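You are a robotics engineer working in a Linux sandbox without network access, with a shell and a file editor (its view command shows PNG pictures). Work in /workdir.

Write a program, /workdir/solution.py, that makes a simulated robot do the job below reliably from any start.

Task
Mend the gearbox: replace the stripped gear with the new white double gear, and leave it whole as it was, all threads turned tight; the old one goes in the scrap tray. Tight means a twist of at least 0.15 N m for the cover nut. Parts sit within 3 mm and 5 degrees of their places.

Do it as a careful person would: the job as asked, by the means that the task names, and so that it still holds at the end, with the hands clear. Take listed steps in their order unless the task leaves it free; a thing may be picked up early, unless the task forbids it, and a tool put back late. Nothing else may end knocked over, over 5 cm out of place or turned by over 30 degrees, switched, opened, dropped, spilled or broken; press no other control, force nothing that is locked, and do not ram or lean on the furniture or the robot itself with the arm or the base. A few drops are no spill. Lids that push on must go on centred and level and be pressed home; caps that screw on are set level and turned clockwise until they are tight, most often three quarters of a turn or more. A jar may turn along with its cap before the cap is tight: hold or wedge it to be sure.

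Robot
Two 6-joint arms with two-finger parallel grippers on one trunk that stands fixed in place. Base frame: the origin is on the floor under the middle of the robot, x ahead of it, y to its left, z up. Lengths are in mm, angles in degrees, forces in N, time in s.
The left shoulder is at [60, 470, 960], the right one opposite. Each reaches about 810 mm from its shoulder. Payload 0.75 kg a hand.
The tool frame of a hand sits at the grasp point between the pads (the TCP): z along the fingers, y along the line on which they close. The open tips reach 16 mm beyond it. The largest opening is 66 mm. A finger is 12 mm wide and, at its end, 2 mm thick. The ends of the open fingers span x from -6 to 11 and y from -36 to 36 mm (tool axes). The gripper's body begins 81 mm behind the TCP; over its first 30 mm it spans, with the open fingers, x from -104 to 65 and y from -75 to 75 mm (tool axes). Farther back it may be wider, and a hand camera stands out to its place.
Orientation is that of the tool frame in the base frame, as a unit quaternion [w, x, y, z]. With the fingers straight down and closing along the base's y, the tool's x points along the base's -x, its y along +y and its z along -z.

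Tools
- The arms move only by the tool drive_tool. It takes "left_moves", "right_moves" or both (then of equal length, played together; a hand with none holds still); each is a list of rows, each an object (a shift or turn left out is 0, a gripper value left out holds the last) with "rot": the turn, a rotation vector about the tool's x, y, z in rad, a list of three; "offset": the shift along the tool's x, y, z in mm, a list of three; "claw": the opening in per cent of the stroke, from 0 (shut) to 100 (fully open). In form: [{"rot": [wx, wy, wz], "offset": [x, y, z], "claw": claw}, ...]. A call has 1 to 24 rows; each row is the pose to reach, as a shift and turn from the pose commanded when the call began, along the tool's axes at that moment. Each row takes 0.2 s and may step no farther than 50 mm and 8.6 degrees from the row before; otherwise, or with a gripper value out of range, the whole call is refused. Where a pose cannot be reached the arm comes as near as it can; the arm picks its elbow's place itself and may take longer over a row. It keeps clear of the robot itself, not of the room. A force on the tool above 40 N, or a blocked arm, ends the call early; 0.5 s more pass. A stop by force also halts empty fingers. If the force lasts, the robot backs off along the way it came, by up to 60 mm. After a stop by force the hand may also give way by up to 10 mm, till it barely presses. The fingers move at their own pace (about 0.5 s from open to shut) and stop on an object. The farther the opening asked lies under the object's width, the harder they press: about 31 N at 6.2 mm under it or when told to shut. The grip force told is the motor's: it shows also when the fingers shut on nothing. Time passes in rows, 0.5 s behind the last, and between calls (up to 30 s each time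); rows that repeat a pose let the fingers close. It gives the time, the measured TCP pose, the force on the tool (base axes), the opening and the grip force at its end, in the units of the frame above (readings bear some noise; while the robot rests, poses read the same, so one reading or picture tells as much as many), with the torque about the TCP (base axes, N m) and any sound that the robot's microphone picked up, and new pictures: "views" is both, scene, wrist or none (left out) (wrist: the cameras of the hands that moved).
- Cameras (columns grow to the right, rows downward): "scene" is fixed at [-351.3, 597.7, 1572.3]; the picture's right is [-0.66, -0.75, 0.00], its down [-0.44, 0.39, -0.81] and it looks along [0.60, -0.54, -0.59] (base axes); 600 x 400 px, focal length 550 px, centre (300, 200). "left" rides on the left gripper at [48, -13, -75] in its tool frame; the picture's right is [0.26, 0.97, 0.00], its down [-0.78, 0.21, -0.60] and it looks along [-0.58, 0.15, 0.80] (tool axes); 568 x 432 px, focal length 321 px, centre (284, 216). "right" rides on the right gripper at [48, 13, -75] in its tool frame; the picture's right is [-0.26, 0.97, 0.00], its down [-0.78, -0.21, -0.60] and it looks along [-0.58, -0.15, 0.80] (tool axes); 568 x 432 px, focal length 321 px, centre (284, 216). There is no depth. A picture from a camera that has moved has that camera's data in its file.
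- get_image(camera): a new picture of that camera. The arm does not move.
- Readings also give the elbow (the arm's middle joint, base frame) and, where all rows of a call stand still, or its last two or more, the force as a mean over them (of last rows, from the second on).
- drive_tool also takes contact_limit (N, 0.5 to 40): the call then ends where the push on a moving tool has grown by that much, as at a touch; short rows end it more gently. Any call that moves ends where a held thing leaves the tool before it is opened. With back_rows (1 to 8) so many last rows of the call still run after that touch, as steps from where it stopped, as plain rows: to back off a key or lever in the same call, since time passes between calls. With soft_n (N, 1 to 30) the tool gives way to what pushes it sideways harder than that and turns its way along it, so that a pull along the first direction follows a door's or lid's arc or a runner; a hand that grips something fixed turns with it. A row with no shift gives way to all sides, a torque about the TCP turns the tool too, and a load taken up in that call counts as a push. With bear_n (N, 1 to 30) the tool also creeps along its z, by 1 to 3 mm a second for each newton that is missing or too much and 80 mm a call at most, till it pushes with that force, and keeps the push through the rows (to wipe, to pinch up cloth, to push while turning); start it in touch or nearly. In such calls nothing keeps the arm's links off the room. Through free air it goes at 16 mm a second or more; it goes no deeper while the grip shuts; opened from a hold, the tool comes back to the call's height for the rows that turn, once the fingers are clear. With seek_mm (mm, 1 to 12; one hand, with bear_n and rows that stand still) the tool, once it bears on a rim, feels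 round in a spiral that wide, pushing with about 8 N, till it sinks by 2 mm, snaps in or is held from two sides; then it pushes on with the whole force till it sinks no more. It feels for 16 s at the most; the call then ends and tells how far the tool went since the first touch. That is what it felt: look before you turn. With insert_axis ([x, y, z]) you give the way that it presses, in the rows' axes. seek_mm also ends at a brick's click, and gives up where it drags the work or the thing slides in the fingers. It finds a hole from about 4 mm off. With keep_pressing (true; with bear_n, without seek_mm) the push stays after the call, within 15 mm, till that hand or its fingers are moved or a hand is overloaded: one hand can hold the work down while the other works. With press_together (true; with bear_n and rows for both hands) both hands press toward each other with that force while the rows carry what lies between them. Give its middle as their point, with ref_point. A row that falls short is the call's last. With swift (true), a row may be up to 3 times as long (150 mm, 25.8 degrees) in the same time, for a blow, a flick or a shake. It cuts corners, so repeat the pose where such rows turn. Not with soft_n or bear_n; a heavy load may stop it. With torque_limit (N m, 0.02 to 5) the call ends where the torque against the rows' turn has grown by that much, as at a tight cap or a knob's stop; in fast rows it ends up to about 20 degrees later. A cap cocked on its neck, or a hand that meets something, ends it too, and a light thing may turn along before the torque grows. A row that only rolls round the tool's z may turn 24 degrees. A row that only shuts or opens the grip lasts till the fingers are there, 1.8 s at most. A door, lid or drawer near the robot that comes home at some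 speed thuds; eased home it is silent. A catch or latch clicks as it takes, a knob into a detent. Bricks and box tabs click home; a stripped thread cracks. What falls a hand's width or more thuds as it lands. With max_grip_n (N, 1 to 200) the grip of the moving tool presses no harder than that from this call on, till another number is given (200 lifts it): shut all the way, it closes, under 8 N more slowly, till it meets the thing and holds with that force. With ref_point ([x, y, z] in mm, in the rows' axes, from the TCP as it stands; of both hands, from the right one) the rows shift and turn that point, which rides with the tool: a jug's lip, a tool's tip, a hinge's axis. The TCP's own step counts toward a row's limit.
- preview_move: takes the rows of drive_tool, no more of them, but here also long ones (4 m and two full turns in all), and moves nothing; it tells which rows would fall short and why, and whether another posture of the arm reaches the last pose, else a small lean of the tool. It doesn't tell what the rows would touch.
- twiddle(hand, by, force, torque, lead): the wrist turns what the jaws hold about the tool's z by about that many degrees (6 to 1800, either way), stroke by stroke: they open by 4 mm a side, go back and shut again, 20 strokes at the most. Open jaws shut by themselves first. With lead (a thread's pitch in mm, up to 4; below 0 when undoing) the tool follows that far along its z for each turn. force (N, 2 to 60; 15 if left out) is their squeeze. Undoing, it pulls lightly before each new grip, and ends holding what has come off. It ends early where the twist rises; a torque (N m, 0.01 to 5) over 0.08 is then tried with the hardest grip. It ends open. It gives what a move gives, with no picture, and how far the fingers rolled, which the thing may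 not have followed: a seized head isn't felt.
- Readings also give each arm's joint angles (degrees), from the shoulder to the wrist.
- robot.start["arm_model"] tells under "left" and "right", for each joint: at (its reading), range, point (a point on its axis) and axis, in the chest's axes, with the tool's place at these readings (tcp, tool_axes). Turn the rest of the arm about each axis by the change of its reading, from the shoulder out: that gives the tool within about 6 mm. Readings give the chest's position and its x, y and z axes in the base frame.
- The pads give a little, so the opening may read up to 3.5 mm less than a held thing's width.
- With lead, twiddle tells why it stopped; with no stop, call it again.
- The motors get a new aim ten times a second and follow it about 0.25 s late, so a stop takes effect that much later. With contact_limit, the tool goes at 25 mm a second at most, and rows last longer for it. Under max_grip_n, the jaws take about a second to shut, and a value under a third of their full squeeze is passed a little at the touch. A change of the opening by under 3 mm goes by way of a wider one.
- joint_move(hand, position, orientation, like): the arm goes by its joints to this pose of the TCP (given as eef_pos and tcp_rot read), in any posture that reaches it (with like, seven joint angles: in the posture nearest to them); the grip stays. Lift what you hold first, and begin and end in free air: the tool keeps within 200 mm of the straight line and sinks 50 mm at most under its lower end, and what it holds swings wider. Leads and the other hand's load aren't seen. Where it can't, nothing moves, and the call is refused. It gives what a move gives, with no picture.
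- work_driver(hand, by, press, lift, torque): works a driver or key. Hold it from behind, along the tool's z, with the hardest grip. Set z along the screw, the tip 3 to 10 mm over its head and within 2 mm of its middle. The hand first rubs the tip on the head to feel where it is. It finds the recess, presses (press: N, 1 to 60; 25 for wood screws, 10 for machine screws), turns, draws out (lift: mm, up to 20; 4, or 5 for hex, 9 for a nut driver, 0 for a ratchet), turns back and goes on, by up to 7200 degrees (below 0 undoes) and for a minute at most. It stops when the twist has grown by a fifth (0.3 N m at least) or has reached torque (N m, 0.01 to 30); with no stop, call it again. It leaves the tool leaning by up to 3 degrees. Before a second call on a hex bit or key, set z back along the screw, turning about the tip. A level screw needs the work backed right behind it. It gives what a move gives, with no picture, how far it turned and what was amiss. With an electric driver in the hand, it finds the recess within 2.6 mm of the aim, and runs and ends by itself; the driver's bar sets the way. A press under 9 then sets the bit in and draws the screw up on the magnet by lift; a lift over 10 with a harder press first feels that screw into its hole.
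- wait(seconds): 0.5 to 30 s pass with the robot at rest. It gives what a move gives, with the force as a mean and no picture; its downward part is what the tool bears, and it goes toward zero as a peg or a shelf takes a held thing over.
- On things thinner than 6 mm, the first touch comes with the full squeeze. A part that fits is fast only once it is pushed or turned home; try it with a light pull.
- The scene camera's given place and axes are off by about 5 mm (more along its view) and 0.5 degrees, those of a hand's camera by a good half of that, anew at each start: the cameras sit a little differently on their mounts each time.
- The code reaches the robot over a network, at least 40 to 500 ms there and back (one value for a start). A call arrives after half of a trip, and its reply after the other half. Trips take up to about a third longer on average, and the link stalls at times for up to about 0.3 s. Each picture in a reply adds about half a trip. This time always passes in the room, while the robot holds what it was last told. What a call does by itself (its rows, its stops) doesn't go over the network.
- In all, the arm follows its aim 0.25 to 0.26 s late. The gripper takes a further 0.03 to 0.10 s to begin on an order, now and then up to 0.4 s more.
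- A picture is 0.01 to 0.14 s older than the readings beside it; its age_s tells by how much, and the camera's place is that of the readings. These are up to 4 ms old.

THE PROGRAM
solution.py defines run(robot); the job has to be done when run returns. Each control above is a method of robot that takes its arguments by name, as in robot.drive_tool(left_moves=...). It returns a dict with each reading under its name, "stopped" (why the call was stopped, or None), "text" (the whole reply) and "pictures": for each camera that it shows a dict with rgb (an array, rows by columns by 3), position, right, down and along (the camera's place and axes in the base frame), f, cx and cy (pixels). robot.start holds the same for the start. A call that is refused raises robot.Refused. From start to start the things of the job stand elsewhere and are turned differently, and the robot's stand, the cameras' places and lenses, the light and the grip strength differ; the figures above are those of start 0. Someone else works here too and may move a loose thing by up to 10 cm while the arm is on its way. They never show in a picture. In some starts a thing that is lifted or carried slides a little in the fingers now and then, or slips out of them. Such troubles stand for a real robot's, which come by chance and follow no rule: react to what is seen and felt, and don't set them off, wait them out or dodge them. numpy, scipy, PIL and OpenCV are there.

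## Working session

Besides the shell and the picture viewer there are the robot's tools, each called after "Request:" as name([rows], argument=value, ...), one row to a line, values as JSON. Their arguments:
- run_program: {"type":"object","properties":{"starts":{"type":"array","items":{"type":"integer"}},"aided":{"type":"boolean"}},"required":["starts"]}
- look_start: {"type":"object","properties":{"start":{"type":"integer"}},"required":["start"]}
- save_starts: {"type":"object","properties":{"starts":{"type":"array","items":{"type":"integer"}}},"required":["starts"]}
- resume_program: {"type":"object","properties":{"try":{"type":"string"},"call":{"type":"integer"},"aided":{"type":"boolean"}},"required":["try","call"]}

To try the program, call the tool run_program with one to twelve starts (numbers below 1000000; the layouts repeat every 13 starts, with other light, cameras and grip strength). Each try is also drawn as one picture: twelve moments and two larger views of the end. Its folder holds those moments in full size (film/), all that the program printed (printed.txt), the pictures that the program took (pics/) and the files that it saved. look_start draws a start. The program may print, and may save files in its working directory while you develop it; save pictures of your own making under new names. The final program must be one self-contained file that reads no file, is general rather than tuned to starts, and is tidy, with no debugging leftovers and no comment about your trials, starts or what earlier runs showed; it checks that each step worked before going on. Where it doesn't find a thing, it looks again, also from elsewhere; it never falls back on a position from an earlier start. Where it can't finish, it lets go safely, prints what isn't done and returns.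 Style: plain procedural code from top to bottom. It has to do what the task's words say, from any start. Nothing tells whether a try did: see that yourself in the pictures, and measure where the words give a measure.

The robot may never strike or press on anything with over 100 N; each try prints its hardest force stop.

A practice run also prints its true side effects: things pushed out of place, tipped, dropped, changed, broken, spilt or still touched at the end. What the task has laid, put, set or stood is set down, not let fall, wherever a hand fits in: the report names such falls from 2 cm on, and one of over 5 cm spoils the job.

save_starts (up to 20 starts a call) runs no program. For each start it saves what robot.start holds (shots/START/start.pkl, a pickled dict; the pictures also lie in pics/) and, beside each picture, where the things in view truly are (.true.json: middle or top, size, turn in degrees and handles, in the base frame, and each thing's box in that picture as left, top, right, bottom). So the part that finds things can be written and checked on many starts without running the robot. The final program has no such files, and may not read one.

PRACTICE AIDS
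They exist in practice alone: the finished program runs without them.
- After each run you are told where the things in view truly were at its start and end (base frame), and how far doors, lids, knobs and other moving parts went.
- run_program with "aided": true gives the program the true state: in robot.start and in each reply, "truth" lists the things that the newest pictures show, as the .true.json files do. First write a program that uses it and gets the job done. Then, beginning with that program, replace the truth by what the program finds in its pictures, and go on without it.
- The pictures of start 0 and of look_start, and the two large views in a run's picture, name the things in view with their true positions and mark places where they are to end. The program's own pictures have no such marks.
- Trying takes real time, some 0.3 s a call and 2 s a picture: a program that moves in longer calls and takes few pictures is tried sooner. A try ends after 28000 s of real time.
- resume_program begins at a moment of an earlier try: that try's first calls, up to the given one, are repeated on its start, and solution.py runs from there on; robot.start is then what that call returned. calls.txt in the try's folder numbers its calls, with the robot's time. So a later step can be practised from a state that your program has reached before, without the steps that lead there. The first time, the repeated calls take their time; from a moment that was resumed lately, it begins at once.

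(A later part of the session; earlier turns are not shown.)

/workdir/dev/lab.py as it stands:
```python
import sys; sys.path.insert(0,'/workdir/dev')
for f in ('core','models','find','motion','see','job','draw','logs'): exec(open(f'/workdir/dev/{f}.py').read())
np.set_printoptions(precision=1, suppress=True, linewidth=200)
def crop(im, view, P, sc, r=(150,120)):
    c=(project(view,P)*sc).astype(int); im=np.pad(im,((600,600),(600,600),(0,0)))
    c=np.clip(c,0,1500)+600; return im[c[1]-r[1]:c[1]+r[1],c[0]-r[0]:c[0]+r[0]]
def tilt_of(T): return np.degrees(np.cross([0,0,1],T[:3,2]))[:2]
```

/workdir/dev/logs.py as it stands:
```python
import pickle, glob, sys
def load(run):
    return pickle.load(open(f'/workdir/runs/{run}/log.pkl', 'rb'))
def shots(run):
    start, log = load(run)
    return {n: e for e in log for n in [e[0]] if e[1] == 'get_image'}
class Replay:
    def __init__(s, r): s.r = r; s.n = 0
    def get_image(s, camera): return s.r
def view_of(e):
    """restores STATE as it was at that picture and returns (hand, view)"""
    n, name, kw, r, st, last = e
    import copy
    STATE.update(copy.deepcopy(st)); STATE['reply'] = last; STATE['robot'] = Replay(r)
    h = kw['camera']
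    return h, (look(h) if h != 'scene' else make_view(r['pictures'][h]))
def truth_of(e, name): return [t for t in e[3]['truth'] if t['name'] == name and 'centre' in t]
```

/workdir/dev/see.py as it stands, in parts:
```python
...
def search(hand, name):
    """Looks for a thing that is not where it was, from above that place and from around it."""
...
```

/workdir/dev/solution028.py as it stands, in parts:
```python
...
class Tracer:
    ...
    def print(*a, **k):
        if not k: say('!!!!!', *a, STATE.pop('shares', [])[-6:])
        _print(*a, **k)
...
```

Request:
run_program(starts=[127,128,129,130,131,132,133,134,135,136,137,138])

```text
start 127: the program ran to its end; ended at 820 s after 571 calls; force stops 0; side effects: none; picture: runs/032_start127/film.png
truly, at the start (base frame, mm): gearbox frame middle [428.0, -7.0, 769.0], turned -57.0 degrees; pinion middle [404.0, 30.0, 772.0], turned -57.0 degrees; white double gear middle [402.0, -180.0, 737.0], turned 54.0 degrees; blue gear middle [445.0, -34.0, 789.0], turned -57.0 degrees; gearbox cover middle [428.0, -7.0, 806.0], turned -57.0 degrees; cover nut middle [387.0, 57.0, 817.0], turned -57.0 degrees; cover nut middle [469.0, -71.0, 817.0], turned -57.0 degrees; stripped gear middle [426.0, -2.0, 783.0], turned -57.0 degrees; scrap tray top [403.0, 199.0, 724.0], turned -111.0 degrees; scrap tray middle [403.0, 199.0, 734.0], turned -111.0 degrees; insulated screwdriver middle [544.0, -183.0, 726.0], turned 180.0 degrees; test probe middle [554.0, 190.0, 726.0], turned -90.0 degrees; short link middle [589.0, -191.0, 728.0], turned -110.0 degrees; printed wheel middle [572.0, 298.0, 760.0], turned to 0.0 degrees (shut 0.0, open 360.0); long link middle [597.0, -20.0, 728.0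], turned -82.0 degrees; circuit board middle [570.0, -340.0, 726.0], turned -85.0 degrees
truly, at the end (base frame, mm): gearbox frame middle [431.0, -3.0, 769.0], turned -58.0 degrees; pinion middle [408.0, 34.0, 772.0], turned -93.0 degrees; white double gear middle [428.0, 2.0, 783.0], turned 55.0 degrees; blue gear middle [448.0, -30.0, 789.0], turned -67.0 degrees; gearbox cover middle [431.0, -3.0, 806.0], turned -58.0 degrees; cover nut middle [391.0, 61.0, 817.0], turned -61.0 degrees; cover nut middle [472.0, -67.0, 817.0], turned -120.0 degrees; stripped gear middle [404.0, 203.0, 741.0], turned -39.0 degrees; scrap tray top [403.0, 199.0, 724.0], turned -111.0 degrees; scrap tray middle [403.0, 199.0, 734.0], turned -111.0 degrees; speed knob middle [559.0, 432.0, 752.0], turned to 0.0 degrees (shut 0.0, open 270.0); printed wheel middle [572.0, 298.0, 760.0], turned to 0.0 degrees (shut 0.0, open 360.0); motor test rig middle [572.0, 370.0, 751.0], turned -90.0 degrees; circuit board middle [570.0, -340.0, 726.0], turned -85.0 degrees
truly, parts that move: printed wheel turns from 0 (shut) to 360 (open) degrees: 0 at the start, 0 to 0 on the way, 0 at the end; speed knob turns from 0 (shut) to 270 (open) degrees: 0 at the start, 0 to 0 on the way, 0 at the end; space bar slides from 0 (shut) to 2 (open) mm: -0 at the start, -0 to -0 on the way, -0 at the end; direction switch turns from -25 (shut) to 25 (open) degrees: -0 at the start, -0 to -0 on the way, -0 at the end

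start 128: the program ran to its end; ended at 765 s after 493 calls; force stops 0; side effects: none; picture: runs/032_start128/film.png
truly, at the start (base frame, mm): gearbox frame middle [439.0, -57.0, 769.0], turned -121.0 degrees; pinion middle [462.0, -19.0, 772.0], turned -121.0 degrees; white double gear middle [574.0, -123.0, 737.0], turned 71.0 degrees; blue gear middle [423.0, -84.0, 789.0], turned -121.0 degrees; gearbox cover middle [439.0, -57.0, 806.0], turned -121.0 degrees; cover nut middle [478.0, 9.0, 817.0], turned -121.0 degrees; cover nut middle [401.0, -122.0, 817.0], turned -121.0 degrees; stripped gear middle [443.0, -52.0, 783.0], turned -121.0 degrees; scrap tray top [591.0, 72.0, 724.0], turned -144.0 degrees; insulated screwdriver middle [468.0, -301.0, 726.0], turned 135.0 degrees; scrap tray middle [591.0, 72.0, 734.0], turned -144.0 degrees; short link middle [493.0, -339.0, 728.0], turned -155.0 degrees; circuit board middle [375.0, -431.0, 726.0], turned -130.0 degrees
truly, at the end (base frame, mm): gearbox frame middle [436.0, -62.0, 769.0], turned -122.0 degrees; pinion middle [459.0, -24.0, 772.0], turned -137.0 degrees; white double gear middle [439.0, -56.0, 783.0], turned 36.0 degrees; blue gear middle [419.0, -89.0, 789.0], turned 179.0 degrees; gearbox cover middle [436.0, -61.0, 806.0], turned -122.0 degrees; cover nut middle [476.0, 3.0, 817.0], turned 126.0 degrees; cover nut middle [395.0, -126.0, 817.0], turned 123.0 degrees; stripped gear middle [595.0, 67.0, 741.0], turned -101.0 degrees; scrap tray top [591.0, 72.0, 724.0], turned -144.0 degrees; circuit board middle [375.0, -431.0, 726.0], turned -130.0 degrees; cross screwdriver middle [424.0, -537.0, 735.0], turned -131.0 degrees; short link middle [493.0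, -339.0, 728.0], turned -155.0 degrees; insulated screwdriver middle [468.0, -301.0, 726.0], turned 135.0 degrees; pen middle [424.0, -608.0, 725.0], turned -123.0 degrees; iron cord middle [299.0, -665.0, 726.0]; solder dispenser middle [502.0, -594.0, 729.0], turned 145.0 degrees
truly, parts that move: printed wheel turns from 0 (shut) to 360 (open) degrees: 0 at the start, 0 to 0 on the way, 0 at the end; enter key slides from 0 (shut) to 2 (open) mm: -0 at the start, -0 to -0 on the way, -0 at the end; space bar slides from 0 (shut) to 2 (open) mm: -0 at the start, -0 to -0 on the way, -0 at the end

start 129: the program ran to its end; ended at 825 s after 510 calls; force stops 0; side effects: none; picture: runs/032_start129/film.png
truly, at the start (base frame, mm): gearbox frame middle [379.0, 59.0, 769.0], turned -65.0 degrees; pinion middle [361.0, 99.0, 772.0], turned -65.0 degrees; white double gear middle [333.0, -137.0, 737.0], turned -110.0 degrees; blue gear middle [393.0, 30.0, 789.0], turned -65.0 degrees; gearbox cover middle [379.0, 59.0, 806.0], turned -65.0 degrees; cover nut middle [347.0, 128.0, 817.0], turned -65.0 degrees; cover nut middle [411.0, -10.0, 817.0], turned -65.0 degrees; stripped gear middle [378.0, 65.0, 783.0], turned -65.0 degrees; scrap tray top [380.0, 242.0, 724.0], turned -72.0 degrees; scrap tray middle [380.0, 242.0, 734.0], turned -72.0 degrees; insulated screwdriver middle [544.0, -83.0, 726.0], turned 180.0 degrees; test probe middle [554.0, 290.0, 726.0], turned -90.0 degrees; short link middle [589.0, -91.0, 728.0], turned -110.0 degrees; long link middle [597.0, 80.0, 728.0], turned -82.0 degrees; circuit board middle [570.0, -240.0, 726.0], turned -85.0 degrees; red meter lead middle [640.0, 135.0, 726.0]
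truly, at the end (base frame, mm): gearbox frame middle [377.0, 57.0, 769.0], turned -69.0 degrees; pinion middle [361.0, 98.0, 772.0], turned -72.0 degrees; white double gear middle [375.0, 63.0, 783.0], turned -108.0 degrees; blue gear middle [389.0, 28.0, 789.0], turned -10.0 degrees; gearbox cover middle [377.0, 57.0, 806.0], turned -68.0 degrees; cover nut middle [350.0, 128.0, 817.0], turned -58.0 degrees; cover nut middle [405.0, -14.0, 817.0], turned -165.0 degrees; stripped gear middle [390.0, 239.0, 741.0], turned -67.0 degrees; scrap tray top [380.0, 242.0, 724.0], turned -72.0 degrees; scrap tray middle [380.0, 242.0, 734.0], turned -72.0 degrees; circuit board middle [570.0, -240.0, 726.0], turned -85.0 degrees
truly, parts that move: printed wheel turns from 0 (shut) to 360 (open) degrees: 0 at the start, 0 to 0 on the way, 0 at the end; speed knob turns from 0 (shut) to 270 (open) degrees: 0 at the start, 0 to 0 on the way, 0 at the end; direction switch turns from -25 (shut) to 25 (open) degrees: -0 at the start, -0 to -0 on the way, -0 at the end; test button slides from 0 (shut) to 2 (open) mm: -0 at the start, -0 to -0 on the way, -0 at the end; space bar slides from 0 (shut) to 2 (open) mm: -0 at the start, -0 to -0 on the way, -0 at the end

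start 130: the program ran to its end; ended at 783 s after 521 calls; force stops 0; side effects: none; picture: runs/032_start130/film.png
truly, at the start (base frame, mm): gearbox frame middle [447.0, 52.0, 769.0], turned -106.0 degrees; pinion middle [459.0, 95.0, 772.0], turned -106.0 degrees; white double gear middle [389.0, -131.0, 737.0], turned 9.0 degrees; blue gear middle [439.0, 22.0, 789.0], turned -106.0 degrees; gearbox cover middle [447.0, 52.0, 806.0], turned -106.0 degrees; cover nut middle [468.0, 125.0, 817.0], turned -106.0 degrees; cover nut middle [427.0, -21.0, 817.0], turned -106.0 degrees; stripped gear middle [450.0, 58.0, 783.0], turned -106.0 degrees; scrap tray top [472.0, 218.0, 724.0], turned -92.0 degrees; scrap tray middle [472.0, 218.0, 734.0], turned -92.0 degrees
truly, at the end (base frame, mm): gearbox frame middle [439.0, 44.0, 769.0], turned -103.0 degrees; pinion middle [448.0, 87.0, 772.0], turned -102.0 degrees; white double gear middle [440.0, 50.0, 783.0], turned 7.0 degrees; blue gear middle [432.0, 13.0, 789.0], turned -83.0 degrees; gearbox cover middle [439.0, 44.0, 806.0], turned -103.0 degrees; cover nut middle [455.0, 118.0, 817.0], turned -120.0 degrees; cover nut middle [422.0, -30.0, 817.0], turned 165.0 degrees; stripped gear middle [467.0, 223.0, 741.0], turned -88.0 degrees; scrap tray top [472.0, 218.0, 724.0], turned -92.0 degrees; scrap tray middle [472.0, 218.0, 734.0], turned -92.0 degrees; speed knob middle [609.0, 482.0, 752.0], turned to 0.0 degrees (shut 0.0, open 270.0); printed wheel middle [622.0, 348.0, 760.0], turned to 0.0 degrees (shut 0.0, open 360.0); motor test rig middle [622.0, 420.0, 751.0], turned -90.0 degrees
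truly, parts that move: printed wheel turns from 0 (shut) to 360 (open) degrees: 0 at the start, 0 to 0 on the way, 0 at the end; speed knob turns from 0 (shut) to 270 (open) degrees: 0 at the start, 0 to 0 on the way, 0 at the end; space bar slides from 0 (shut) to 2 (open) mm: -0 at the start, -0 to -0 on the way, -0 at the end; direction switch turns from -25 (shut) to 25 (open) degrees: -0 at the start, -0 to -0 on the way, -0 at the end

start 131: the program ran to its end; ended at 748 s after 458 calls; force stops 0; side effects: none; picture: runs/032_start131/film.png
truly, at the start (base frame, mm): gearbox frame middle [338.0, 27.0, 769.0], turned -68.0 degrees; pinion middle [321.0, 68.0, 772.0], turned -68.0 degrees; white double gear middle [353.0, -154.0, 737.0], turned -25.0 degrees; blue gear middle [350.0, -3.0, 789.0], turned -68.0 degrees; gearbox cover middle [338.0, 27.0, 806.0], turned -68.0 degrees; cover nut middle [309.0, 97.0, 817.0], turned -68.0 degrees; cover nut middle [366.0, -44.0, 817.0], turned -68.0 degrees; stripped gear middle [336.0, 33.0, 783.0], turned -68.0 degrees; scrap tray top [402.0, 241.0, 724.0], turned -83.0 degrees; insulated screwdriver middle [494.0, -133.0, 726.0], turned 180.0 degrees; printed wheel middle [522.0, 348.0, 760.0], turned to 0.0 degrees (shut 0.0, open 360.0); scrap tray middle [402.0, 241.0, 734.0], turned -83.0 degrees; short link middle [539.0, -141.0, 728.0], turned -110.0 degrees; test probe middle [504.0, 240.0, 726.0], turned -90.0 degrees; long link middle [547.0, 30.0, 728.0], turned -82.0 degrees; circuit board middle [520.0, -290.0, 726.0], turned -85.0 degrees
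truly, at the end (base frame, mm): gearbox frame middle [338.0, 27.0, 769.0], turned -70.0 degrees; pinion middle [323.0, 69.0, 772.0], turned -112.0 degrees; white double gear middle [336.0, 33.0, 783.0], turned -37.0 degrees; blue gear middle [349.0, -3.0, 789.0], turned -111.0 degrees; gearbox cover middle [338.0, 27.0, 806.0], turned -70.0 degrees; cover nut middle [312.0, 99.0, 817.0], turned -61.0 degrees; cover nut middle [364.0, -44.0, 817.0], turned -125.0 degrees; stripped gear middle [404.0, 242.0, 741.0], turned -45.0 degrees; scrap tray top [402.0, 241.0, 724.0], turned -83.0 degrees; scrap tray middle [402.0, 241.0, 734.0], turned -83.0 degrees; printed wheel middle [522.0, 348.0, 760.0], turned to 0.0 degrees (shut 0.0, open 360.0); motor test rig middle [522.0, 420.0, 751.0], turned -90.0 degrees; circuit board middle [520.0, -290.0, 726.0], turned -85.0 degrees; test probe middle [504.0, 240.0, 726.0], turned -90.0 degrees; cross screwdriver middle [630.0, -330.0, 735.0], turned -86.0 degrees; iron cord middle [631.0, -509.0, 726.0]
truly, parts that move: printed wheel turns from 0 (shut) to 360 (open) degrees: 0 at the start, 0 to 0 on the way, 0 at the end; speed knob turns from 0 (shut) to 270 (open) degrees: 0 at the start, 0 to 0 on the way, 0 at the end; enter key slides from 0 (shut) to 2 (open) mm: -0 at the start, -0 to -0 on the way, -0 at the end; direction switch turns from -25 (shut) to 25 (open) degrees: -0 at the start, -0 to -0 on the way, -0 at the end; test button slides from 0 (shut) to 2 (open) mm: -0 at the start, -0 to -0 on the way, -0 at the end
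Once more: the right nut is not where it was

start 132: the program ran to its end; ended at 827 s after 549 calls; force stops 0; side effects: none; picture: runs/032_start132/film.png
truly, at the start (base frame, mm): gearbox frame middle [440.0, 39.0, 769.0], turned -104.0 degrees; pinion middle [451.0, 82.0, 772.0], turned -104.0 degrees; white double gear middle [397.0, -133.0, 737.0], turned -80.0 degrees; blue gear middle [432.0, 8.0, 789.0], turned -104.0 degrees; gearbox cover middle [440.0, 39.0, 806.0], turned -104.0 degrees; cover nut middle [459.0, 113.0, 817.0], turned -104.0 degrees; cover nut middle [421.0, -34.0, 817.0], turned -104.0 degrees; stripped gear middle [442.0, 45.0, 783.0], turned -104.0 degrees; scrap tray top [490.0, 225.0, 724.0], turned -117.0 degrees; insulated screwdriver middle [594.0, -133.0, 726.0], turned 180.0 degrees; scrap tray middle [490.0, 225.0, 734.0], turned -117.0 degrees; short link middle [639.0, -141.0, 728.0], turned -110.0 degrees; long link middle [647.0, 30.0, 728.0], turned -82.0 degrees; circuit board middle [620.0, -290.0, 726.0], turned -85.0 degrees; test probe middle [604.0, 240.0, 726.0], turned -90.0 degrees
truly, at the end (base frame, mm): gearbox frame middle [434.0, 39.0, 769.0], turned -110.0 degrees; pinion middle [449.0, 80.0, 772.0], turned -102.0 degrees; white double gear middle [436.0, 45.0, 783.0], turned -101.0 degrees; blue gear middle [423.0, 9.0, 789.0], turned -73.0 degrees; gearbox cover middle [434.0, 39.0, 806.0], turned -110.0 degrees; cover nut middle [460.0, 110.0, 817.0], turned -120.0 degrees; cover nut middle [408.0, -33.0, 817.0], turned 155.0 degrees; stripped gear middle [489.0, 229.0, 741.0], turned -83.0 degrees; scrap tray top [490.0, 225.0, 724.0], turned -117.0 degrees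; scrap tray middle [490.0, 225.0, 734.0], turned -117.0 degrees
truly, parts that move: printed wheel turns from 0 (shut) to 360 (open) degrees: 0 at the start, 0 to 0 on the way, 0 at the end; speed knob turns from 0 (shut) to 270 (open) degrees: 0 at the start, 0 to 0 on the way, 0 at the end; test button slides from 0 (shut) to 2 (open) mm: -0 at the start, -0 to -0 on the way, -0 at the end; space bar slides from 0 (shut) to 2 (open) mm: -0 at the start, -0 to -0 on the way, -0 at the end; direction switch turns from -25 (shut) to 25 (open) degrees: -0 at the start, -0 to -0 on the way, -0 at the end
Once more: the right nut did not go on

start 133: the program ran to its end; ended at 921 s after 566 calls; force stops 0; side effects: none; picture: runs/032_start133/film.png
truly, at the start (base frame, mm): gearbox frame middle [434.0, -48.0, 769.0], turned -88.0 degrees; pinion middle [432.0, -4.0, 772.0], turned -88.0 degrees; white double gear middle [311.0, -82.0, 737.0], turned -177.0 degrees; blue gear middle [435.0, -80.0, 789.0], turned -88.0 degrees; gearbox cover middle [434.0, -48.0, 806.0], turned -88.0 degrees; cover nut middle [431.0, 28.0, 817.0], turned -88.0 degrees; cover nut middle [436.0, -124.0, 817.0], turned -88.0 degrees; stripped gear middle [435.0, -42.0, 783.0], turned -88.0 degrees; scrap tray top [321.0, 159.0, 724.0], turned -89.0 degrees; scrap tray middle [321.0, 159.0, 734.0], turned -89.0 degrees; insulated screwdriver middle [494.0, -233.0, 726.0], turned 180.0 degrees; test probe middle [504.0, 140.0, 726.0], turned -90.0 degrees; printed wheel middle [522.0, 248.0, 760.0], turned to 0.0 degrees (shut 0.0, open 360.0); short link middle [539.0, -241.0, 728.0], turned -110.0 degrees; long link middle [547.0, -70.0, 728.0],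 turned -82.0 degrees; motor test rig middle [522.0, 320.0, 751.0], turned -90.0 degrees
truly, at the end (base frame, mm): gearbox frame middle [434.0, -49.0, 769.0], turned -85.0 degrees; pinion middle [430.0, -5.0, 772.0], turned -133.0 degrees; white double gear middle [433.0, -43.0, 783.0], turned 172.0 degrees; blue gear middle [436.0, -80.0, 789.0], turned -134.0 degrees; gearbox cover middle [433.0, -48.0, 806.0], turned -85.0 degrees; cover nut middle [427.0, 27.0, 817.0], turned -73.0 degrees; cover nut middle [440.0, -124.0, 817.0], turned -158.0 degrees; stripped gear middle [326.0, 167.0, 741.0], turned -80.0 degrees; scrap tray top [321.0, 159.0, 724.0], turned -89.0 degrees; scrap tray middle [321.0, 159.0, 734.0], turned -89.0 degrees; circuit board middle [520.0, -390.0, 726.0], turned -85.0 degrees; motor test rig middle [522.0, 320.0, 751.0], turned -90.0 degrees; printed wheel middle [522.0, 248.0, 760.0], turned to 0.0 degrees (shut 0.0, open 360.0); insulated screwdriver middle [494.0, -233.0, 726.0], turned 180.0 degrees; short link middle [539.0, -241.0, 728.0], turned -110.0 degrees; cross screwdriver middle [630.0, -430.0, 735.0], turned -86.0 degrees
truly, parts that move: printed wheel turns from 0 (shut) to 360 (open) degrees: 0 at the start, 0 to 0 on the way, 0 at the end; speed knob turns from 0 (shut) to 270 (open) degrees: 0 at the start, 0 to 0 on the way, 0 at the end; test button slides from 0 (shut) to 2 (open) mm: -0 at the start, -0 to -0 on the way, -0 at the end; space bar slides from 0 (shut) to 2 (open) mm: -0 at the start, -0 to -0 on the way, -0 at the end; meter dial turns from 0 (shut) to 270 (open) degrees: 0 at the start, 0 to 0 on the way, 0 at the end; direction switch turns from -25 (shut) to 25 (open) degrees: -0 at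 the start, -0 to -0 on the way, -0 at the end

start 134: the program ran to its end; ended at 668 s after 476 calls; force stops 0; side effects: none; picture: runs/032_start134/film.png
truly, at the start (base frame, mm): gearbox frame middle [313.0, 184.0, 769.0], turned -108.0 degrees; pinion middle [327.0, 225.0, 772.0], turned -108.0 degrees; white double gear middle [291.0, -39.0, 737.0], turned 156.0 degrees; blue gear middle [303.0, 153.0, 789.0], turned -108.0 degrees; gearbox cover middle [313.0, 184.0, 806.0], turned -108.0 degrees; cover nut middle [337.0, 256.0, 817.0], turned -108.0 degrees; cover nut middle [290.0, 111.0, 817.0], turned -108.0 degrees; stripped gear middle [316.0, 189.0, 783.0], turned -108.0 degrees; scrap tray top [342.0, 367.0, 724.0], turned -80.0 degrees; insulated screwdriver middle [444.0, 17.0, 726.0], turned 180.0 degrees; short link middle [489.0, 9.0, 728.0], turned -110.0 degrees; circuit board middle [470.0, -140.0, 726.0], turned -85.0 degrees; long link middle [497.0, 180.0, 728.0], turned -82.0 degrees; printed wheel middle [472.0, 498.0, 760.0], turned to 0.0 degrees (shut 0.0, open 360.0); cross screwdriver middle [580.0, -180.0, 735.0], turned -86.0 degrees; scrap tray middle [342.0, 367.0, 734.0], turned -80.0 degrees
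truly, at the end (base frame, mm): gearbox frame middle [307.0, 196.0, 769.0], turned -113.0 degrees; pinion middle [324.0, 236.0, 772.0], turned -117.0 degrees; white double gear middle [309.0, 201.0, 783.0], turned -153.0 degrees; blue gear middle [294.0, 167.0, 789.0], turned -81.0 degrees; gearbox cover middle [307.0, 196.0, 806.0], turned -113.0 degrees; cover nut middle [336.0, 266.0, 817.0], turned -148.0 degrees; cover nut middle [277.0, 126.0, 817.0], turned -125.0 degrees; stripped gear middle [334.0, 375.0, 741.0], turned -80.0 degrees; scrap tray top [342.0, 367.0, 724.0], turned -80.0 degrees; scrap tray middle [342.0, 367.0, 734.0], turned -80.0 degrees; printed wheel middle [472.0, 498.0, 760.0], turned to 0.0 degrees (shut 0.0, open 360.0); test probe middle [454.0, 390.0, 726.0], turned -90.0 degrees; motor test rig middle [472.0, 570.0, 751.0], turned -90.0 degrees; USB cable middle [563.0, 421.0, 735.0]; iron cord middle [581.0, -359.0, 726.0]; spray button middle [640.0, -480.0, 844.0], slid to -0.0 (shut 0.0, open 6.0)
truly, parts that move: printed wheel turns from 0 (shut) to 360 (open) degrees: 0 at the start, 0 to 0 on the way, 0 at the end; speed knob turns from 0 (shut) to 270 (open) degrees: 0 at the start, 0 to 0 on the way, 0 at the end; spray button slides from 0 (shut) to 6 (open) mm: -0 at the start, -0 to -0 on the way, -0 at the end; space bar slides from 0 (shut) to 2 (open) mm: -0 at the start, -0 to -0 on the way, -0 at the end; direction switch turns from -25 (shut) to 25 (open) degrees: -0 at the start, -0 to -0 on the way, -0 at the end; enter key slides from 0 (shut) to 2 (open) mm: -0 at the start, -0 to -0 on the way, -0 at the end

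start 135: the program ran to its end; ended at 939 s after 500 calls; force stops 0; side effects: none; picture: runs/032_start135/film.png
truly, at the start (base frame, mm): gearbox frame middle [411.0, 13.0, 769.0], turned -109.0 degrees; pinion middle [425.0, 54.0, 772.0], turned -109.0 degrees; white double gear middle [399.0, -136.0, 737.0], turned -167.0 degrees; blue gear middle [400.0, -18.0, 789.0], turned -109.0 degrees; gearbox cover middle [411.0, 13.0, 806.0], turned -109.0 degrees; cover nut middle [435.0, 84.0, 817.0], turned -109.0 degrees; cover nut middle [386.0, -59.0, 817.0], turned -109.0 degrees; stripped gear middle [414.0, 18.0, 783.0], turned -109.0 degrees; scrap tray top [464.0, 198.0, 724.0], turned -92.0 degrees; insulated screwdriver middle [544.0, -183.0, 726.0], turned 180.0 degrees; scrap tray middle [464.0, 198.0, 734.0], turned -92.0 degrees; short link middle [589.0, -191.0, 728.0], turned -110.0 degrees; long link middle [597.0, -20.0, 728.0], turned -82.0 degrees; circuit board middle [570.0, -340.0, 726.0], turned -85.0 degrees; test probe middle [554.0, 190.0, 726.0], turned -90.0 degrees
truly, at the end (base frame, mm): gearbox frame middle [402.0, 11.0, 769.0], turned -104.0 degrees; pinion middle [412.0, 54.0, 772.0], turned -119.0 degrees; white double gear middle [403.0, 17.0, 783.0], turned 179.0 degrees; blue gear middle [394.0, -20.0, 789.0], turned -165.0 degrees; gearbox cover middle [402.0, 11.0, 806.0], turned -104.0 degrees; cover nut middle [420.0, 85.0, 817.0], turned -126.0 degrees; cover nut middle [383.0, -62.0, 817.0], turned 141.0 degrees; stripped gear middle [457.0, 197.0, 741.0], turned -90.0 degrees; scrap tray top [464.0, 198.0, 724.0], turned -92.0 degrees; scrap tray middle [464.0, 198.0, 734.0],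 turned -92.0 degrees; circuit board middle [570.0, -340.0, 726.0], turned -85.0 degrees; test probe middle [554.0, 190.0, 726.0], turned -90.0 degrees
truly, parts that move: printed wheel turns from 0 (shut) to 360 (open) degrees: 0 at the start, 0 to 0 on the way, 0 at the end; speed knob turns from 0 (shut) to 270 (open) degrees: 0 at the start, 0 to 0 on the way, 0 at the end; space bar slides from 0 (shut) to 2 (open) mm: -0 at the start, -0 to -0 on the way, -0 at the end; direction switch turns from -25 (shut) to 25 (open) degrees: -0 at the start, -0 to -0 on the way, -0 at the end; enter key slides from 0 (shut) to 2 (open) mm: -0 at the start, -0 to -0 on the way, -0 at the end

start 136: the program ran to its end; ended at 922 s after 592 calls; force stops 0; side effects: none; picture: runs/032_start136/film.png
truly, at the start (base frame, mm): gearbox frame middle [390.0, 20.0, 769.0], turned -84.0 degrees; pinion middle [385.0, 63.0, 772.0], turned -84.0 degrees; white double gear middle [319.0, -145.0, 737.0], turned 126.0 degrees; blue gear middle [393.0, -12.0, 789.0], turned -84.0 degrees; gearbox cover middle [390.0, 20.0, 806.0], turned -84.0 degrees; cover nut middle [381.0, 95.0, 817.0], turned -84.0 degrees; cover nut middle [398.0, -56.0, 817.0], turned -84.0 degrees; stripped gear middle [390.0, 26.0, 783.0], turned -84.0 degrees; scrap tray top [379.0, 215.0, 724.0], turned -77.0 degrees; scrap tray middle [379.0, 215.0, 734.0], turned -77.0 degrees; test probe middle [504.0, 240.0, 726.0], turned -90.0 degrees; printed wheel middle [522.0, 348.0, 760.0], turned to 0.0 degrees (shut 0.0, open 360.0); insulated screwdriver middle [494.0, -133.0, 726.0], turned 180.0 degrees; long link middle [547.0, 30.0, 728.0], turned -82.0 degrees; red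 meter lead middle [590.0, 85.0, 726.0]; short link middle [539.0, -141.0, 728.0], turned -110.0 degrees
truly, at the end (base frame, mm): gearbox frame middle [382.0, 23.0, 769.0], turned -86.0 degrees; pinion middle [379.0, 67.0, 772.0], turned -74.0 degrees; white double gear middle [382.0, 29.0, 783.0], turned 87.0 degrees; blue gear middle [384.0, -9.0, 789.0], turned -138.0 degrees; gearbox cover middle [382.0, 23.0, 806.0], turned -87.0 degrees; cover nut middle [377.0, 99.0, 817.0], turned -109.0 degrees; cover nut middle [386.0, -53.0, 817.0], turned 177.0 degrees; stripped gear middle [383.0, 219.0, 741.0], turned -75.0 degrees; scrap tray top [379.0, 215.0, 724.0], turned -77.0 degrees; scrap tray middle [379.0, 215.0, 734.0], turned -77.0 degrees; printed wheel middle [522.0, 348.0, 760.0], turned to 0.0 degrees (shut 0.0, open 360.0); motor test rig middle [522.0, 420.0, 751.0], turned -90.0 degrees; circuit board middle [520.0, -290.0, 726.0], turned -85.0 degrees; test probe middle [504.0, 240.0, 726.0], turned -90.0 degrees; USB cable middle [612.0, 271.0, 735.0]
truly, parts that move: printed wheel turns from 0 (shut) to 360 (open) degrees: 0 at the start, 0 to 0 on the way, 0 at the end; speed knob turns from 0 (shut) to 270 (open) degrees: 0 at the start, 0 to 0 on the way, 0 at the end; meter dial turns from 0 (shut) to 270 (open) degrees: 0 at the start, 0 to 0 on the way, 0 at the end; direction switch turns from -25 (shut) to 25 (open) degrees: -0 at the start, -0 to -0 on the way, -0 at the end; space bar slides from 0 (shut) to 2 (open) mm: -0 at the start, -0 to -0 on the way, -0 at the end
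Once more: the cover slipped out of the hand
Once more: the white gear did not go on
Once more: the cover slipped out of the hand

start 137: the program ran to its end; ended at 481 s after 313 calls; force stops 0; side effects: gb cover on the floor; picture: runs/032_start137/film.png
truly, at the start (base frame, mm): gearbox frame middle [465.0, -133.0, 769.0], turned -129.0 degrees; pinion middle [492.0, -99.0, 772.0], turned -129.0 degrees; white double gear middle [325.0, -222.0, 737.0], turned -180.0 degrees; blue gear middle [444.0, -158.0, 789.0], turned -129.0 degrees; gearbox cover middle [465.0, -133.0, 806.0], turned -129.0 degrees; cover nut middle [513.0, -74.0, 817.0], turned -129.0 degrees; cover nut middle [416.0, -192.0, 817.0], turned -129.0 degrees; stripped gear middle [469.0, -129.0, 783.0], turned -129.0 degrees; scrap tray top [583.0, 58.0, 724.0], turned -158.0 degrees; insulated screwdriver middle [432.0, -337.0, 726.0], turned 135.0 degrees; short link middle [458.0, -375.0, 728.0], turned -155.0 degrees; long link middle [585.0, -260.0, 728.0], turned -127.0 degrees; circuit board middle [339.0, -467.0, 726.0], turned -130.0 degrees; red meter lead middle [654.0, -251.0, 726.0]; enter key middle [621.0, -501.0, 739.0], slid to -0.0 (shut 0.0, open 2.0); cross screwdriver middle [389.0, -573.0, 735.0], turned -131.0 degrees
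truly, at the end (base frame, mm): gearbox frame middle [444.0, -157.0, 769.0], turned -121.0 degrees; pinion middle [466.0, -119.0, 772.0], turned -104.0 degrees; white double gear middle [325.0, -222.0, 737.0], turned -180.0 degrees; blue gear middle [428.0, -184.0, 789.0], turned -117.0 degrees; gearbox cover middle [209.0, 56.0, 52.0], turned -83.0 degrees; cover nut middle [338.0, -141.0, 727.0], turned -131.0 degrees; cover nut middle [362.0, -335.0, 727.0], turned -145.0 degrees; stripped gear middle [448.0, -152.0, 783.0], turned -127.0 degrees; scrap tray top [583.0, 58.0, 724.0], turned -158.0 degrees; circuit board middle [339.0, -467.0, 726.0], turned -130.0 degrees; cross screwdriver middle [389.0, -573.0, 735.0], turned -131.0 degrees; short link middle [458.0, -375.0, 728.0], turned -155.0 degrees; insulated screwdriver middle [432.0, -337.0, 726.0], turned 135.0 degrees; pen middle [389.0, -643.0, 725.0], turned -123.0 degrees; iron cord middle [264.0, -700.0, 726.0]; solder dispenser middle [467.0, -629.0, 729.0], turned 145.0 degrees
truly, parts that move: enter key slides from 0 (shut) to 2 (open) mm: -0 at the start, -0 to -0 on the way, -0 at the end; printed wheel turns from 0 (shut) to 360 (open) degrees: 0 at the start, 0 to 0 on the way, 0 at the end; space bar slides from 0 (shut) to 2 (open) mm: -0 at the start, -0 to -0 on the way, -0 at the end; meter dial turns from 0 (shut) to 270 (open) degrees: 0 at the start, 0 to 0 on the way, 0 at the end
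Once more: the cover slipped out of the hand
Once more: the cover is nowhere to be seen
Once more: the cover is nowhere to be seen
Once more: the cover is nowhere to be seen
Stopped: the cover is nowhere to be seen
Not done: remove cover; remove blue gear; scrap stripped gear; refit white gear; refit blue gear; refit cover; refit right nut; refit left nut; slide_back

start 138: the program ran to its end; ended at 559 s after 368 calls; force stops 0; side effects: none; picture: runs/032_start138/film.png
truly, at the start (base frame, mm): gearbox frame middle [428.0, -34.0, 769.0], turned -72.0 degrees; pinion middle [415.0, 8.0, 772.0], turned -72.0 degrees; white double gear middle [348.0, -195.0, 737.0], turned -46.0 degrees; blue gear middle [438.0, -65.0, 789.0], turned -72.0 degrees; gearbox cover middle [428.0, -34.0, 806.0], turned -72.0 degrees; cover nut middle [405.0, 38.0, 817.0], turned -72.0 degrees; cover nut middle [452.0, -107.0, 817.0], turned -72.0 degrees; stripped gear middle [428.0, -28.0, 783.0], turned -72.0 degrees; scrap tray top [403.0, 216.0, 724.0], turned -94.0 degrees; insulated screwdriver middle [544.0, -183.0, 726.0], turned 180.0 degrees; short link middle [589.0, -191.0, 728.0], turned -110.0 degrees; circuit board middle [570.0, -340.0, 726.0], turned -85.0 degrees; scrap tray middle [403.0, 216.0, 734.0], turned -94.0 degrees; long link middle [597.0, -20.0, 728.0], turned -82.0 degrees; cross screwdriver middle [680.0, -380.0, 735.0], turned -86.0 degrees
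truly, at the end (base frame, mm): gearbox frame middle [423.0, -29.0, 769.0], turned -71.0 degrees; pinion middle [408.0, 13.0, 772.0], turned -87.0 degrees; white double gear middle [420.0, -23.0, 783.0], turned -121.0 degrees; blue gear middle [433.0, -59.0, 789.0], turned -89.0 degrees; gearbox cover middle [399.0, -33.0, 807.0], turned -89.0 degrees; cover nut middle [326.0, 137.0, 727.0], turned -103.0 degrees; cover nut middle [414.0, -215.0, 727.0], turned -105.0 degrees; stripped gear middle [411.0, 214.0, 741.0], turned -54.0 degrees; scrap tray top [403.0, 216.0, 724.0], turned -94.0 degrees; scrap tray middle [403.0, 216.0, 734.0], turned -94.0 degrees; speed knob middle [559.0, 432.0, 752.0], turned to 0.0 degrees (shut 0.0, open 270.0); motor test rig middle [572.0, 370.0, 751.0], turned -90.0 degrees; printed wheel middle [572.0, 298.0, 760.0], turned to 0.0 degrees (shut 0.0, open 360.0); circuit board middle [570.0, -340.0, 726.0], turned -85.0 degrees; motor return lead middle [598.0, 534.0, 726.0]
truly, parts that move: printed wheel turns from 0 (shut) to 360 (open) degrees: 0 at the start, 0 to 0 on the way, 0 at the end; speed knob turns from 0 (shut) to 270 (open) degrees: 0 at the start, 0 to 0 on the way, 0 at the end; space bar slides from 0 (shut) to 2 (open) mm: -0 at the start, -0 to -0 on the way, -0 at the end; direction switch turns from -25 (shut) to 25 (open) degrees: -0 at the start, -0 to -0 on the way, -0 at the end
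Once more: the cover slipped out of the hand
Once more: the cover slipped out of the hand
Once more: the cover is nowhere to be seen
Once more: the cover lies out of reach
Once more: the cover lies out of reach
Stopped: the cover lies out of reach
Not done: refit cover; refit right nut; refit left nut; slide_back
```

View /workdir/runs/032_start138/film.png

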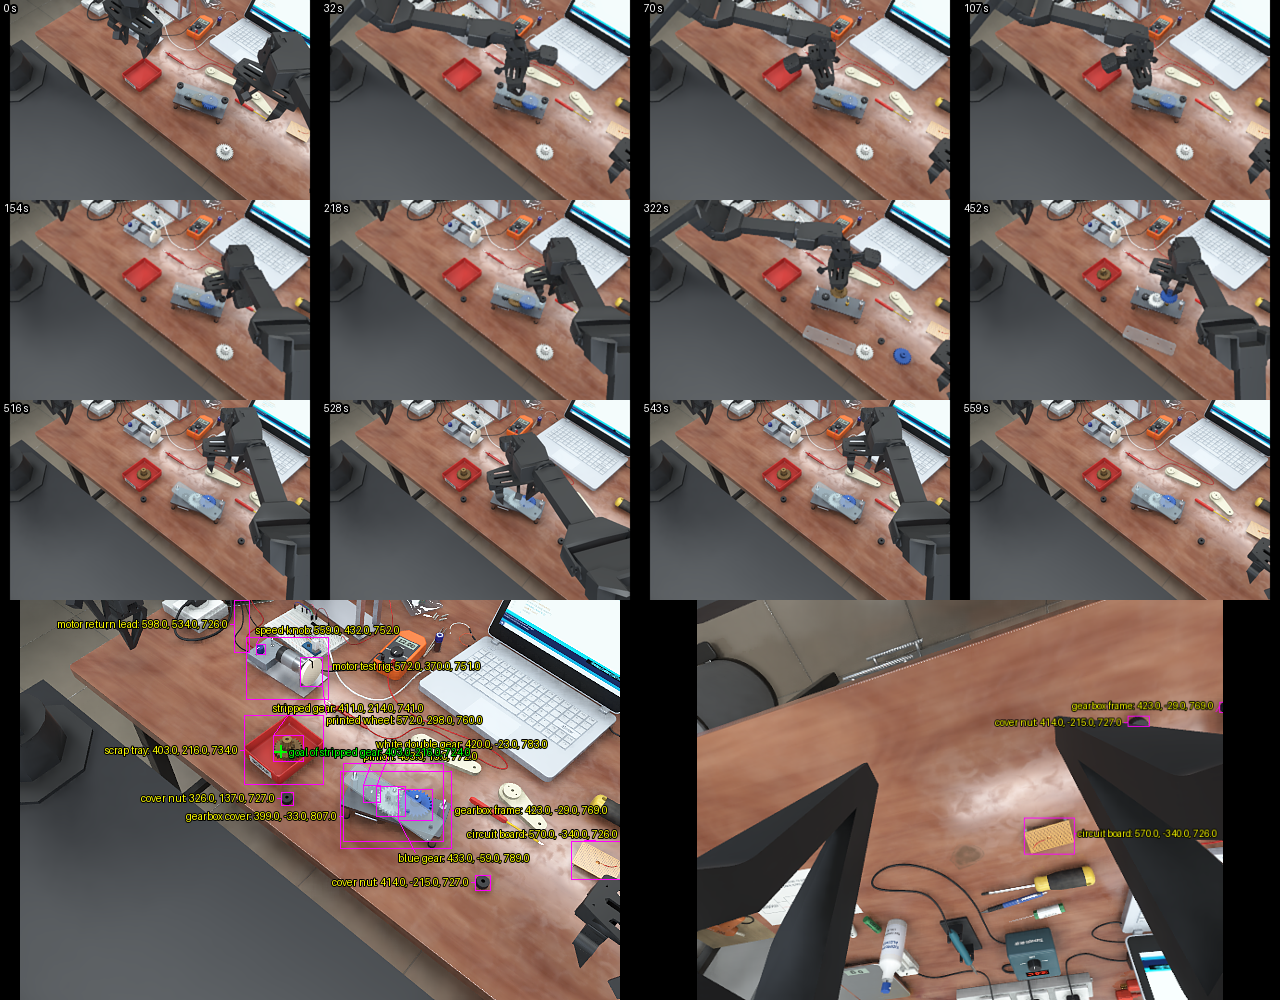

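```bash
cd /workdir; ls runs/032_start138/pics | tail -30 | tr '\n' ' '; sed -n '300,368p' runs/032_start138/calls.txt | cut -c1-150
```

```text
388_scene.json 388_scene.png 390_right.json 390_right.png 391_scene.json 391_scene.png 394_right.json 394_right.png 396_right.json 396_right.png 397_scene.json 397_scene.png 399_right.json 399_right.png 400_scene.json 400_scene.png 402_right.json 402_right.png 403_scene.json 403_scene.png 405_right.json 405_right.png 406_scene.json 406_scene.png 408_right.json 408_right.png 409_scene.json 409_scene.png 411_right.json 411_right.png 300 470.2 s drive_tool
301 472.2 s drive_tool
302 472.4 s get_image
303 473.8 s drive_tool
304 477.9 s drive_tool
305 478.2 s get_image
306 479.7 s drive_tool
307 479.9 s get_image
308 481.3 s drive_tool
309 482.2 s drive_tool
310 482.4 s get_image
311 484.0 s drive_tool
312 484.9 s drive_tool
313 486.6 s drive_tool
314 488.3 s drive_tool
315 488.6 s get_image
316 491.6 s drive_tool
317 491.9 s get_image
318 493.2 s drive_tool
319 493.4 s get_image
320 494.6 s drive_tool
321 495.5 s drive_tool
322 495.9 s get_image
323 497.0 s drive_tool
324 497.9 s drive_tool
325 498.9 s drive_tool
326 500.7 s drive_tool
327 502.5 s drive_tool
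328 505.7 s drive_tool
329 505.9 s get_image
330 508.2 s drive_tool
331 508.5 s get_image
332 509.2 s get_image
333 511.6 s drive_tool
334 511.8 s get_image
335 512.5 s get_image
336 515.1 s drive_tool
337 515.3 s get_image
338 516.0 s get_image
339 518.6 s drive_tool
340 518.9 s get_image
341 519.6 s get_image
342 523.1 s drive_tool
343 523.4 s get_image
344 524.1 s get_image
345 527.1 s drive_tool
346 527.3 s get_image
347 528.0 s get_image
348 530.4 s drive_tool
349 532.4 s drive_tool
350 532.6 s get_image
351 534.7 s drive_tool
352 534.9 s get_image
353 535.7 s get_image
354 538.0 s drive_tool
355 538.3 s get_image
356 539.0 s get_image
357 541.7 s drive_tool
358 541.9 s get_image
359 542.6 s get_image
360 545.2 s drive_tool
361 545.4 s get_image
362 546.1 s get_image
363 549.7 s drive_tool
364 549.9 s get_image
365 550.7 s get_image
366 553.7 s drive_tool
367 553.9 s get_image
368 558.4 s drive_tool
```

```bash
cd /workdir/dev; cat > slips.py <<'EOF'
exec(open('/workdir/dev/lab.py').read())
import glob, os, sys
TN={'white gear':'white double gear','cover':'gearbox cover','left nut':'cover nut','right nut':'cover nut'}
for d in sorted(sum((glob.glob('/workdir/runs/%s_start*'%p) for p in sys.argv[1:]),[])):
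    run=os.path.basename(d)
    try:
        if 'slipped' not in open(d+'/printed.txt').read(): continue
        start,log=load(run)
    except Exception as ex: continue
    took={}
    for k,(n,name,kw,r,st,last) in enumerate(log):
        if name!='drive_tool': continue
        h='left' if 'left_moves' in kw else 'right'
        held=st[h]['holds']
        if not held: took.pop(h,None); continue
        prev=[e for e in log[:k] if e[1]=='drive_tool'][-1][3]
        took.setdefault(h,prev['time_s'])
        if r[h+'_width']<12:
            land=None
            for e in log[k+1:k+12]:
                ts=[t for t in e[3].get('truth') or [] if t['name']==TN.get(held,held) and 'centre' in t] if e[1]=='get_image' else []
                if ts: land=min(ts,key=lambda t:np.hypot(*(np.array(t['centre'][:2])-r[h+'_eef_pos'][:2]))); break
            m=re.search(r'row (\d+)',r['stopped'] or '') if (re:=__import__('re')) else None
            print(run,n,held,h[0],'held %.1f-%.1f s'%(prev['time_s']-took[h],r['time_s']-took[h]),'row',m and m.group(1),'of',len(kw[h+'_moves']),'from',np.round(prev[h+'_eef_pos']).astype(int),'at',np.round(r[h+'_eef_pos']).astype(int),'->',land and (land['centre'],land['tilt']),'box',st['where']['gearbox'][:2,3].round())
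EOF
python slips.py 015 016 017 018 020 026 027 028 029 031; grep -h -o '"stopped.*' /dev/null; python - <<'EOF'
import sys; sys.path.insert(0,'/workdir/dev')
from logs import load
s,log=load('031_start125')
for e in log:
    if e[0]==320: print(e[3]['text']); print(len(e[2]['right_moves']))
EOF
```

```text
015_start16 322 cover r held 1.6-2.8 s row 2 of 22 from [ 371 -323  774] at [ 372 -322  780] -> ([368.0, -321.0, 724.0], 0) box [423. -21.]
015_start20 232 stripped gear r held 0.0-2.8 s row 8 of 8 from [ 439 -159  805] at [ 441 -158  859] -> ([439.0, -164.0, 783.0], 0) box [ 436. -169.]
016_start31 290 white gear r held 65.7-70.4 s row 19 of 19 from [415  28 818] at [420  31 807] -> ([408.0, 15.0, 783.0], 0) box [406.  16.]
017_start35 209 blue gear l held 0.0-2.0 s row None of 7 from [380  82 806] at [379  83 846] -> ([373.0, 81.0, 799.0], 2) box [371. 109.]
017_start39 195 cover l held 1.8-5.7 s row 11 of 17 from [424  45 841] at [402 268 902] -> ([383.0, 257.0, 724.0], 0) box [427.  54.]
017_start42 200 blue gear r held 2.0-5.2 s row None of 11 from [399 -58 850] at [ 299 -178  786] -> ([296.0, -178.0, 732.0], 0) box [401. -28.]
018_start49 316 cover r held 0.0-2.2 s row None of 6 from [ 407 -319  738] at [ 410 -317  776] -> ([411.0, -322.0, 724.0], 0) box [422.  -1.]
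018_start50 176 cover r held 0.0-2.3 s row 5 of 5 from [ 377 -101  818] at [ 376 -100  847] -> ([375.0, -104.0, 806.0], 0) box [ 377. -115.]
018_start53 142 cover l held 1.7-7.6 s row 21 of 21 from [337  23 845] at [348 376 827] -> ([349.0, 373.0, 724.0], 0) box [330.  21.]
018_start53 158 blue gear r held 0.0-2.2 s row None of 7 from [352  -6 804] at [352  -6 846] -> ([348.0, -3.0, 799.0], 2) box [329.  21.]
020_start49 179 cover r held 9.6-11.9 s row 7 of 10 from [ 413 -314  779] at [ 409 -316  750] -> ([412.0, -319.0, 724.0], 0) box [417.   0.]
020_start57 426 left nut l held 59.9-63.2 s row 10 of 21 from [444 103 848] at [394 127 851] -> ([391.0, 137.0, 823.0], 0) box [416.  44.]
020_start58 147 cover l held 7.6-9.0 s row 1 of 9 from [356 397 775] at [356 398 773] -> ([353.0, 402.0, 724.0], 0) box [394.  13.]
020_start58 160 blue gear r held 0.0-2.1 s row None of 7 from [392  -2 806] at [391  -2 845] -> ([393.0, -13.0, 799.0], 2) box [394.  14.]
020_start58 180 blue gear r held 2.0-3.7 s row 1 of 10 from [393   0 848] at [394   0 851] -> ([397.0, -7.0, 814.0], 36) box [394.  14.]
020_start61 379 right nut l held 31.1-33.9 s row None of 8 from [369  20 903] at [368  23 924] -> ([355.0, -25.0, 887.0], 88) box [379. 116.]
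020_start64 478 left nut l held 94.8-97.0 s row 5 of 6 from [491 223 894] at [494 224 872] -> ([462.0, 230.0, 821.0], 16) box [370.  67.]
020_start66 475 left nut l held 28.5-34.1 s row 21 of 21 from [288 124 851] at [301 100 881] -> ([218.0, 93.0, 823.0], 0) box [331.  29.]
026_start68 283 blue gear r held 0.0-1.6 s row None of 5 from [ 414 -326  750] at [ 417 -325  783] -> ([414.0, -326.0, 732.0], 0) box [438. -53.]
026_start75 188 blue gear r held 2.1-4.7 s row 7 of 10 from [438 -27 848] at [355 -52 905] -> ([140.0, -160.0, 58.0], 0) box [424. -13.]
027_start89 293 cover r held 1.6-3.8 s row 8 of 14 from [ 315 -311  772] at [ 324 -279  917] -> ([319.0, -315.0, 724.0], 0) box [ 388. -116.]
027_start89 309 cover r held 1.8-4.6 s row 11 of 13 from [ 323 -311  772] at [ 359 -177  917] -> ([448.0, -266.0, 729.0], 176) box [ 388. -116.]
028_start100 312 cover l held 1.9-3.6 s row 1 of 16 from [406 401 768] at [407 400 773] -> ([408.0, 403.0, 724.0], 0) box [371. 102.]
031_start125 320 cover r held 1.8-7.1 s row 23 of 24 from [ 417 -328  770] at [418 -96 915] -> ([356.0, -138.0, 724.0], 180) box [429. -34.]
time_s: 461.2
left_eef_pos: [271.7, 407.1, 994.8]
left_tcp_rot: [-0.035, 0.004, 0.999, -0.023]
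left_wrist_force: [-0.6, -0.6, 0.7]
left_torque: [-0.01, -0.02, -0.02]
left_width: 65.7
left_grasp_force: 0.1
left_joint angles: [13.4, -22.7, 0.0, 125.4, 3.6, 80.6, 12.2]
left_elbow: [1.0, 483.9, 1259.9]
right_eef_pos: [417.7, -96.2, 915.4]
right_tcp_rot: [-0.003, -0.641, 0.768, 0.01]
right_wrist_force: [8.6, 7.9, -0.1]
right_torque: [-0.06, 0.13, 0.0]
right_width: 0.0
right_grasp_force: 24.3
right_joint angles: [45.8, 35.6, 0.0, 64.8, 1.2, 79.9, -34.2]
right_elbow: [215.9, -310.0, 1169.1]
right joints allow a turn about the tool's z of: [210.0, -140.0]
chest position: [-0.1, 0.0, 959.9]
chest axes: [[1.0, 0.0, 0.0], [0.0, 1.0, 0.0], [0.0, 0.0, 1.0]]
stopped in row 23 (right hand): the held thing left the tool; the commanded pose is now the measured one
24
```

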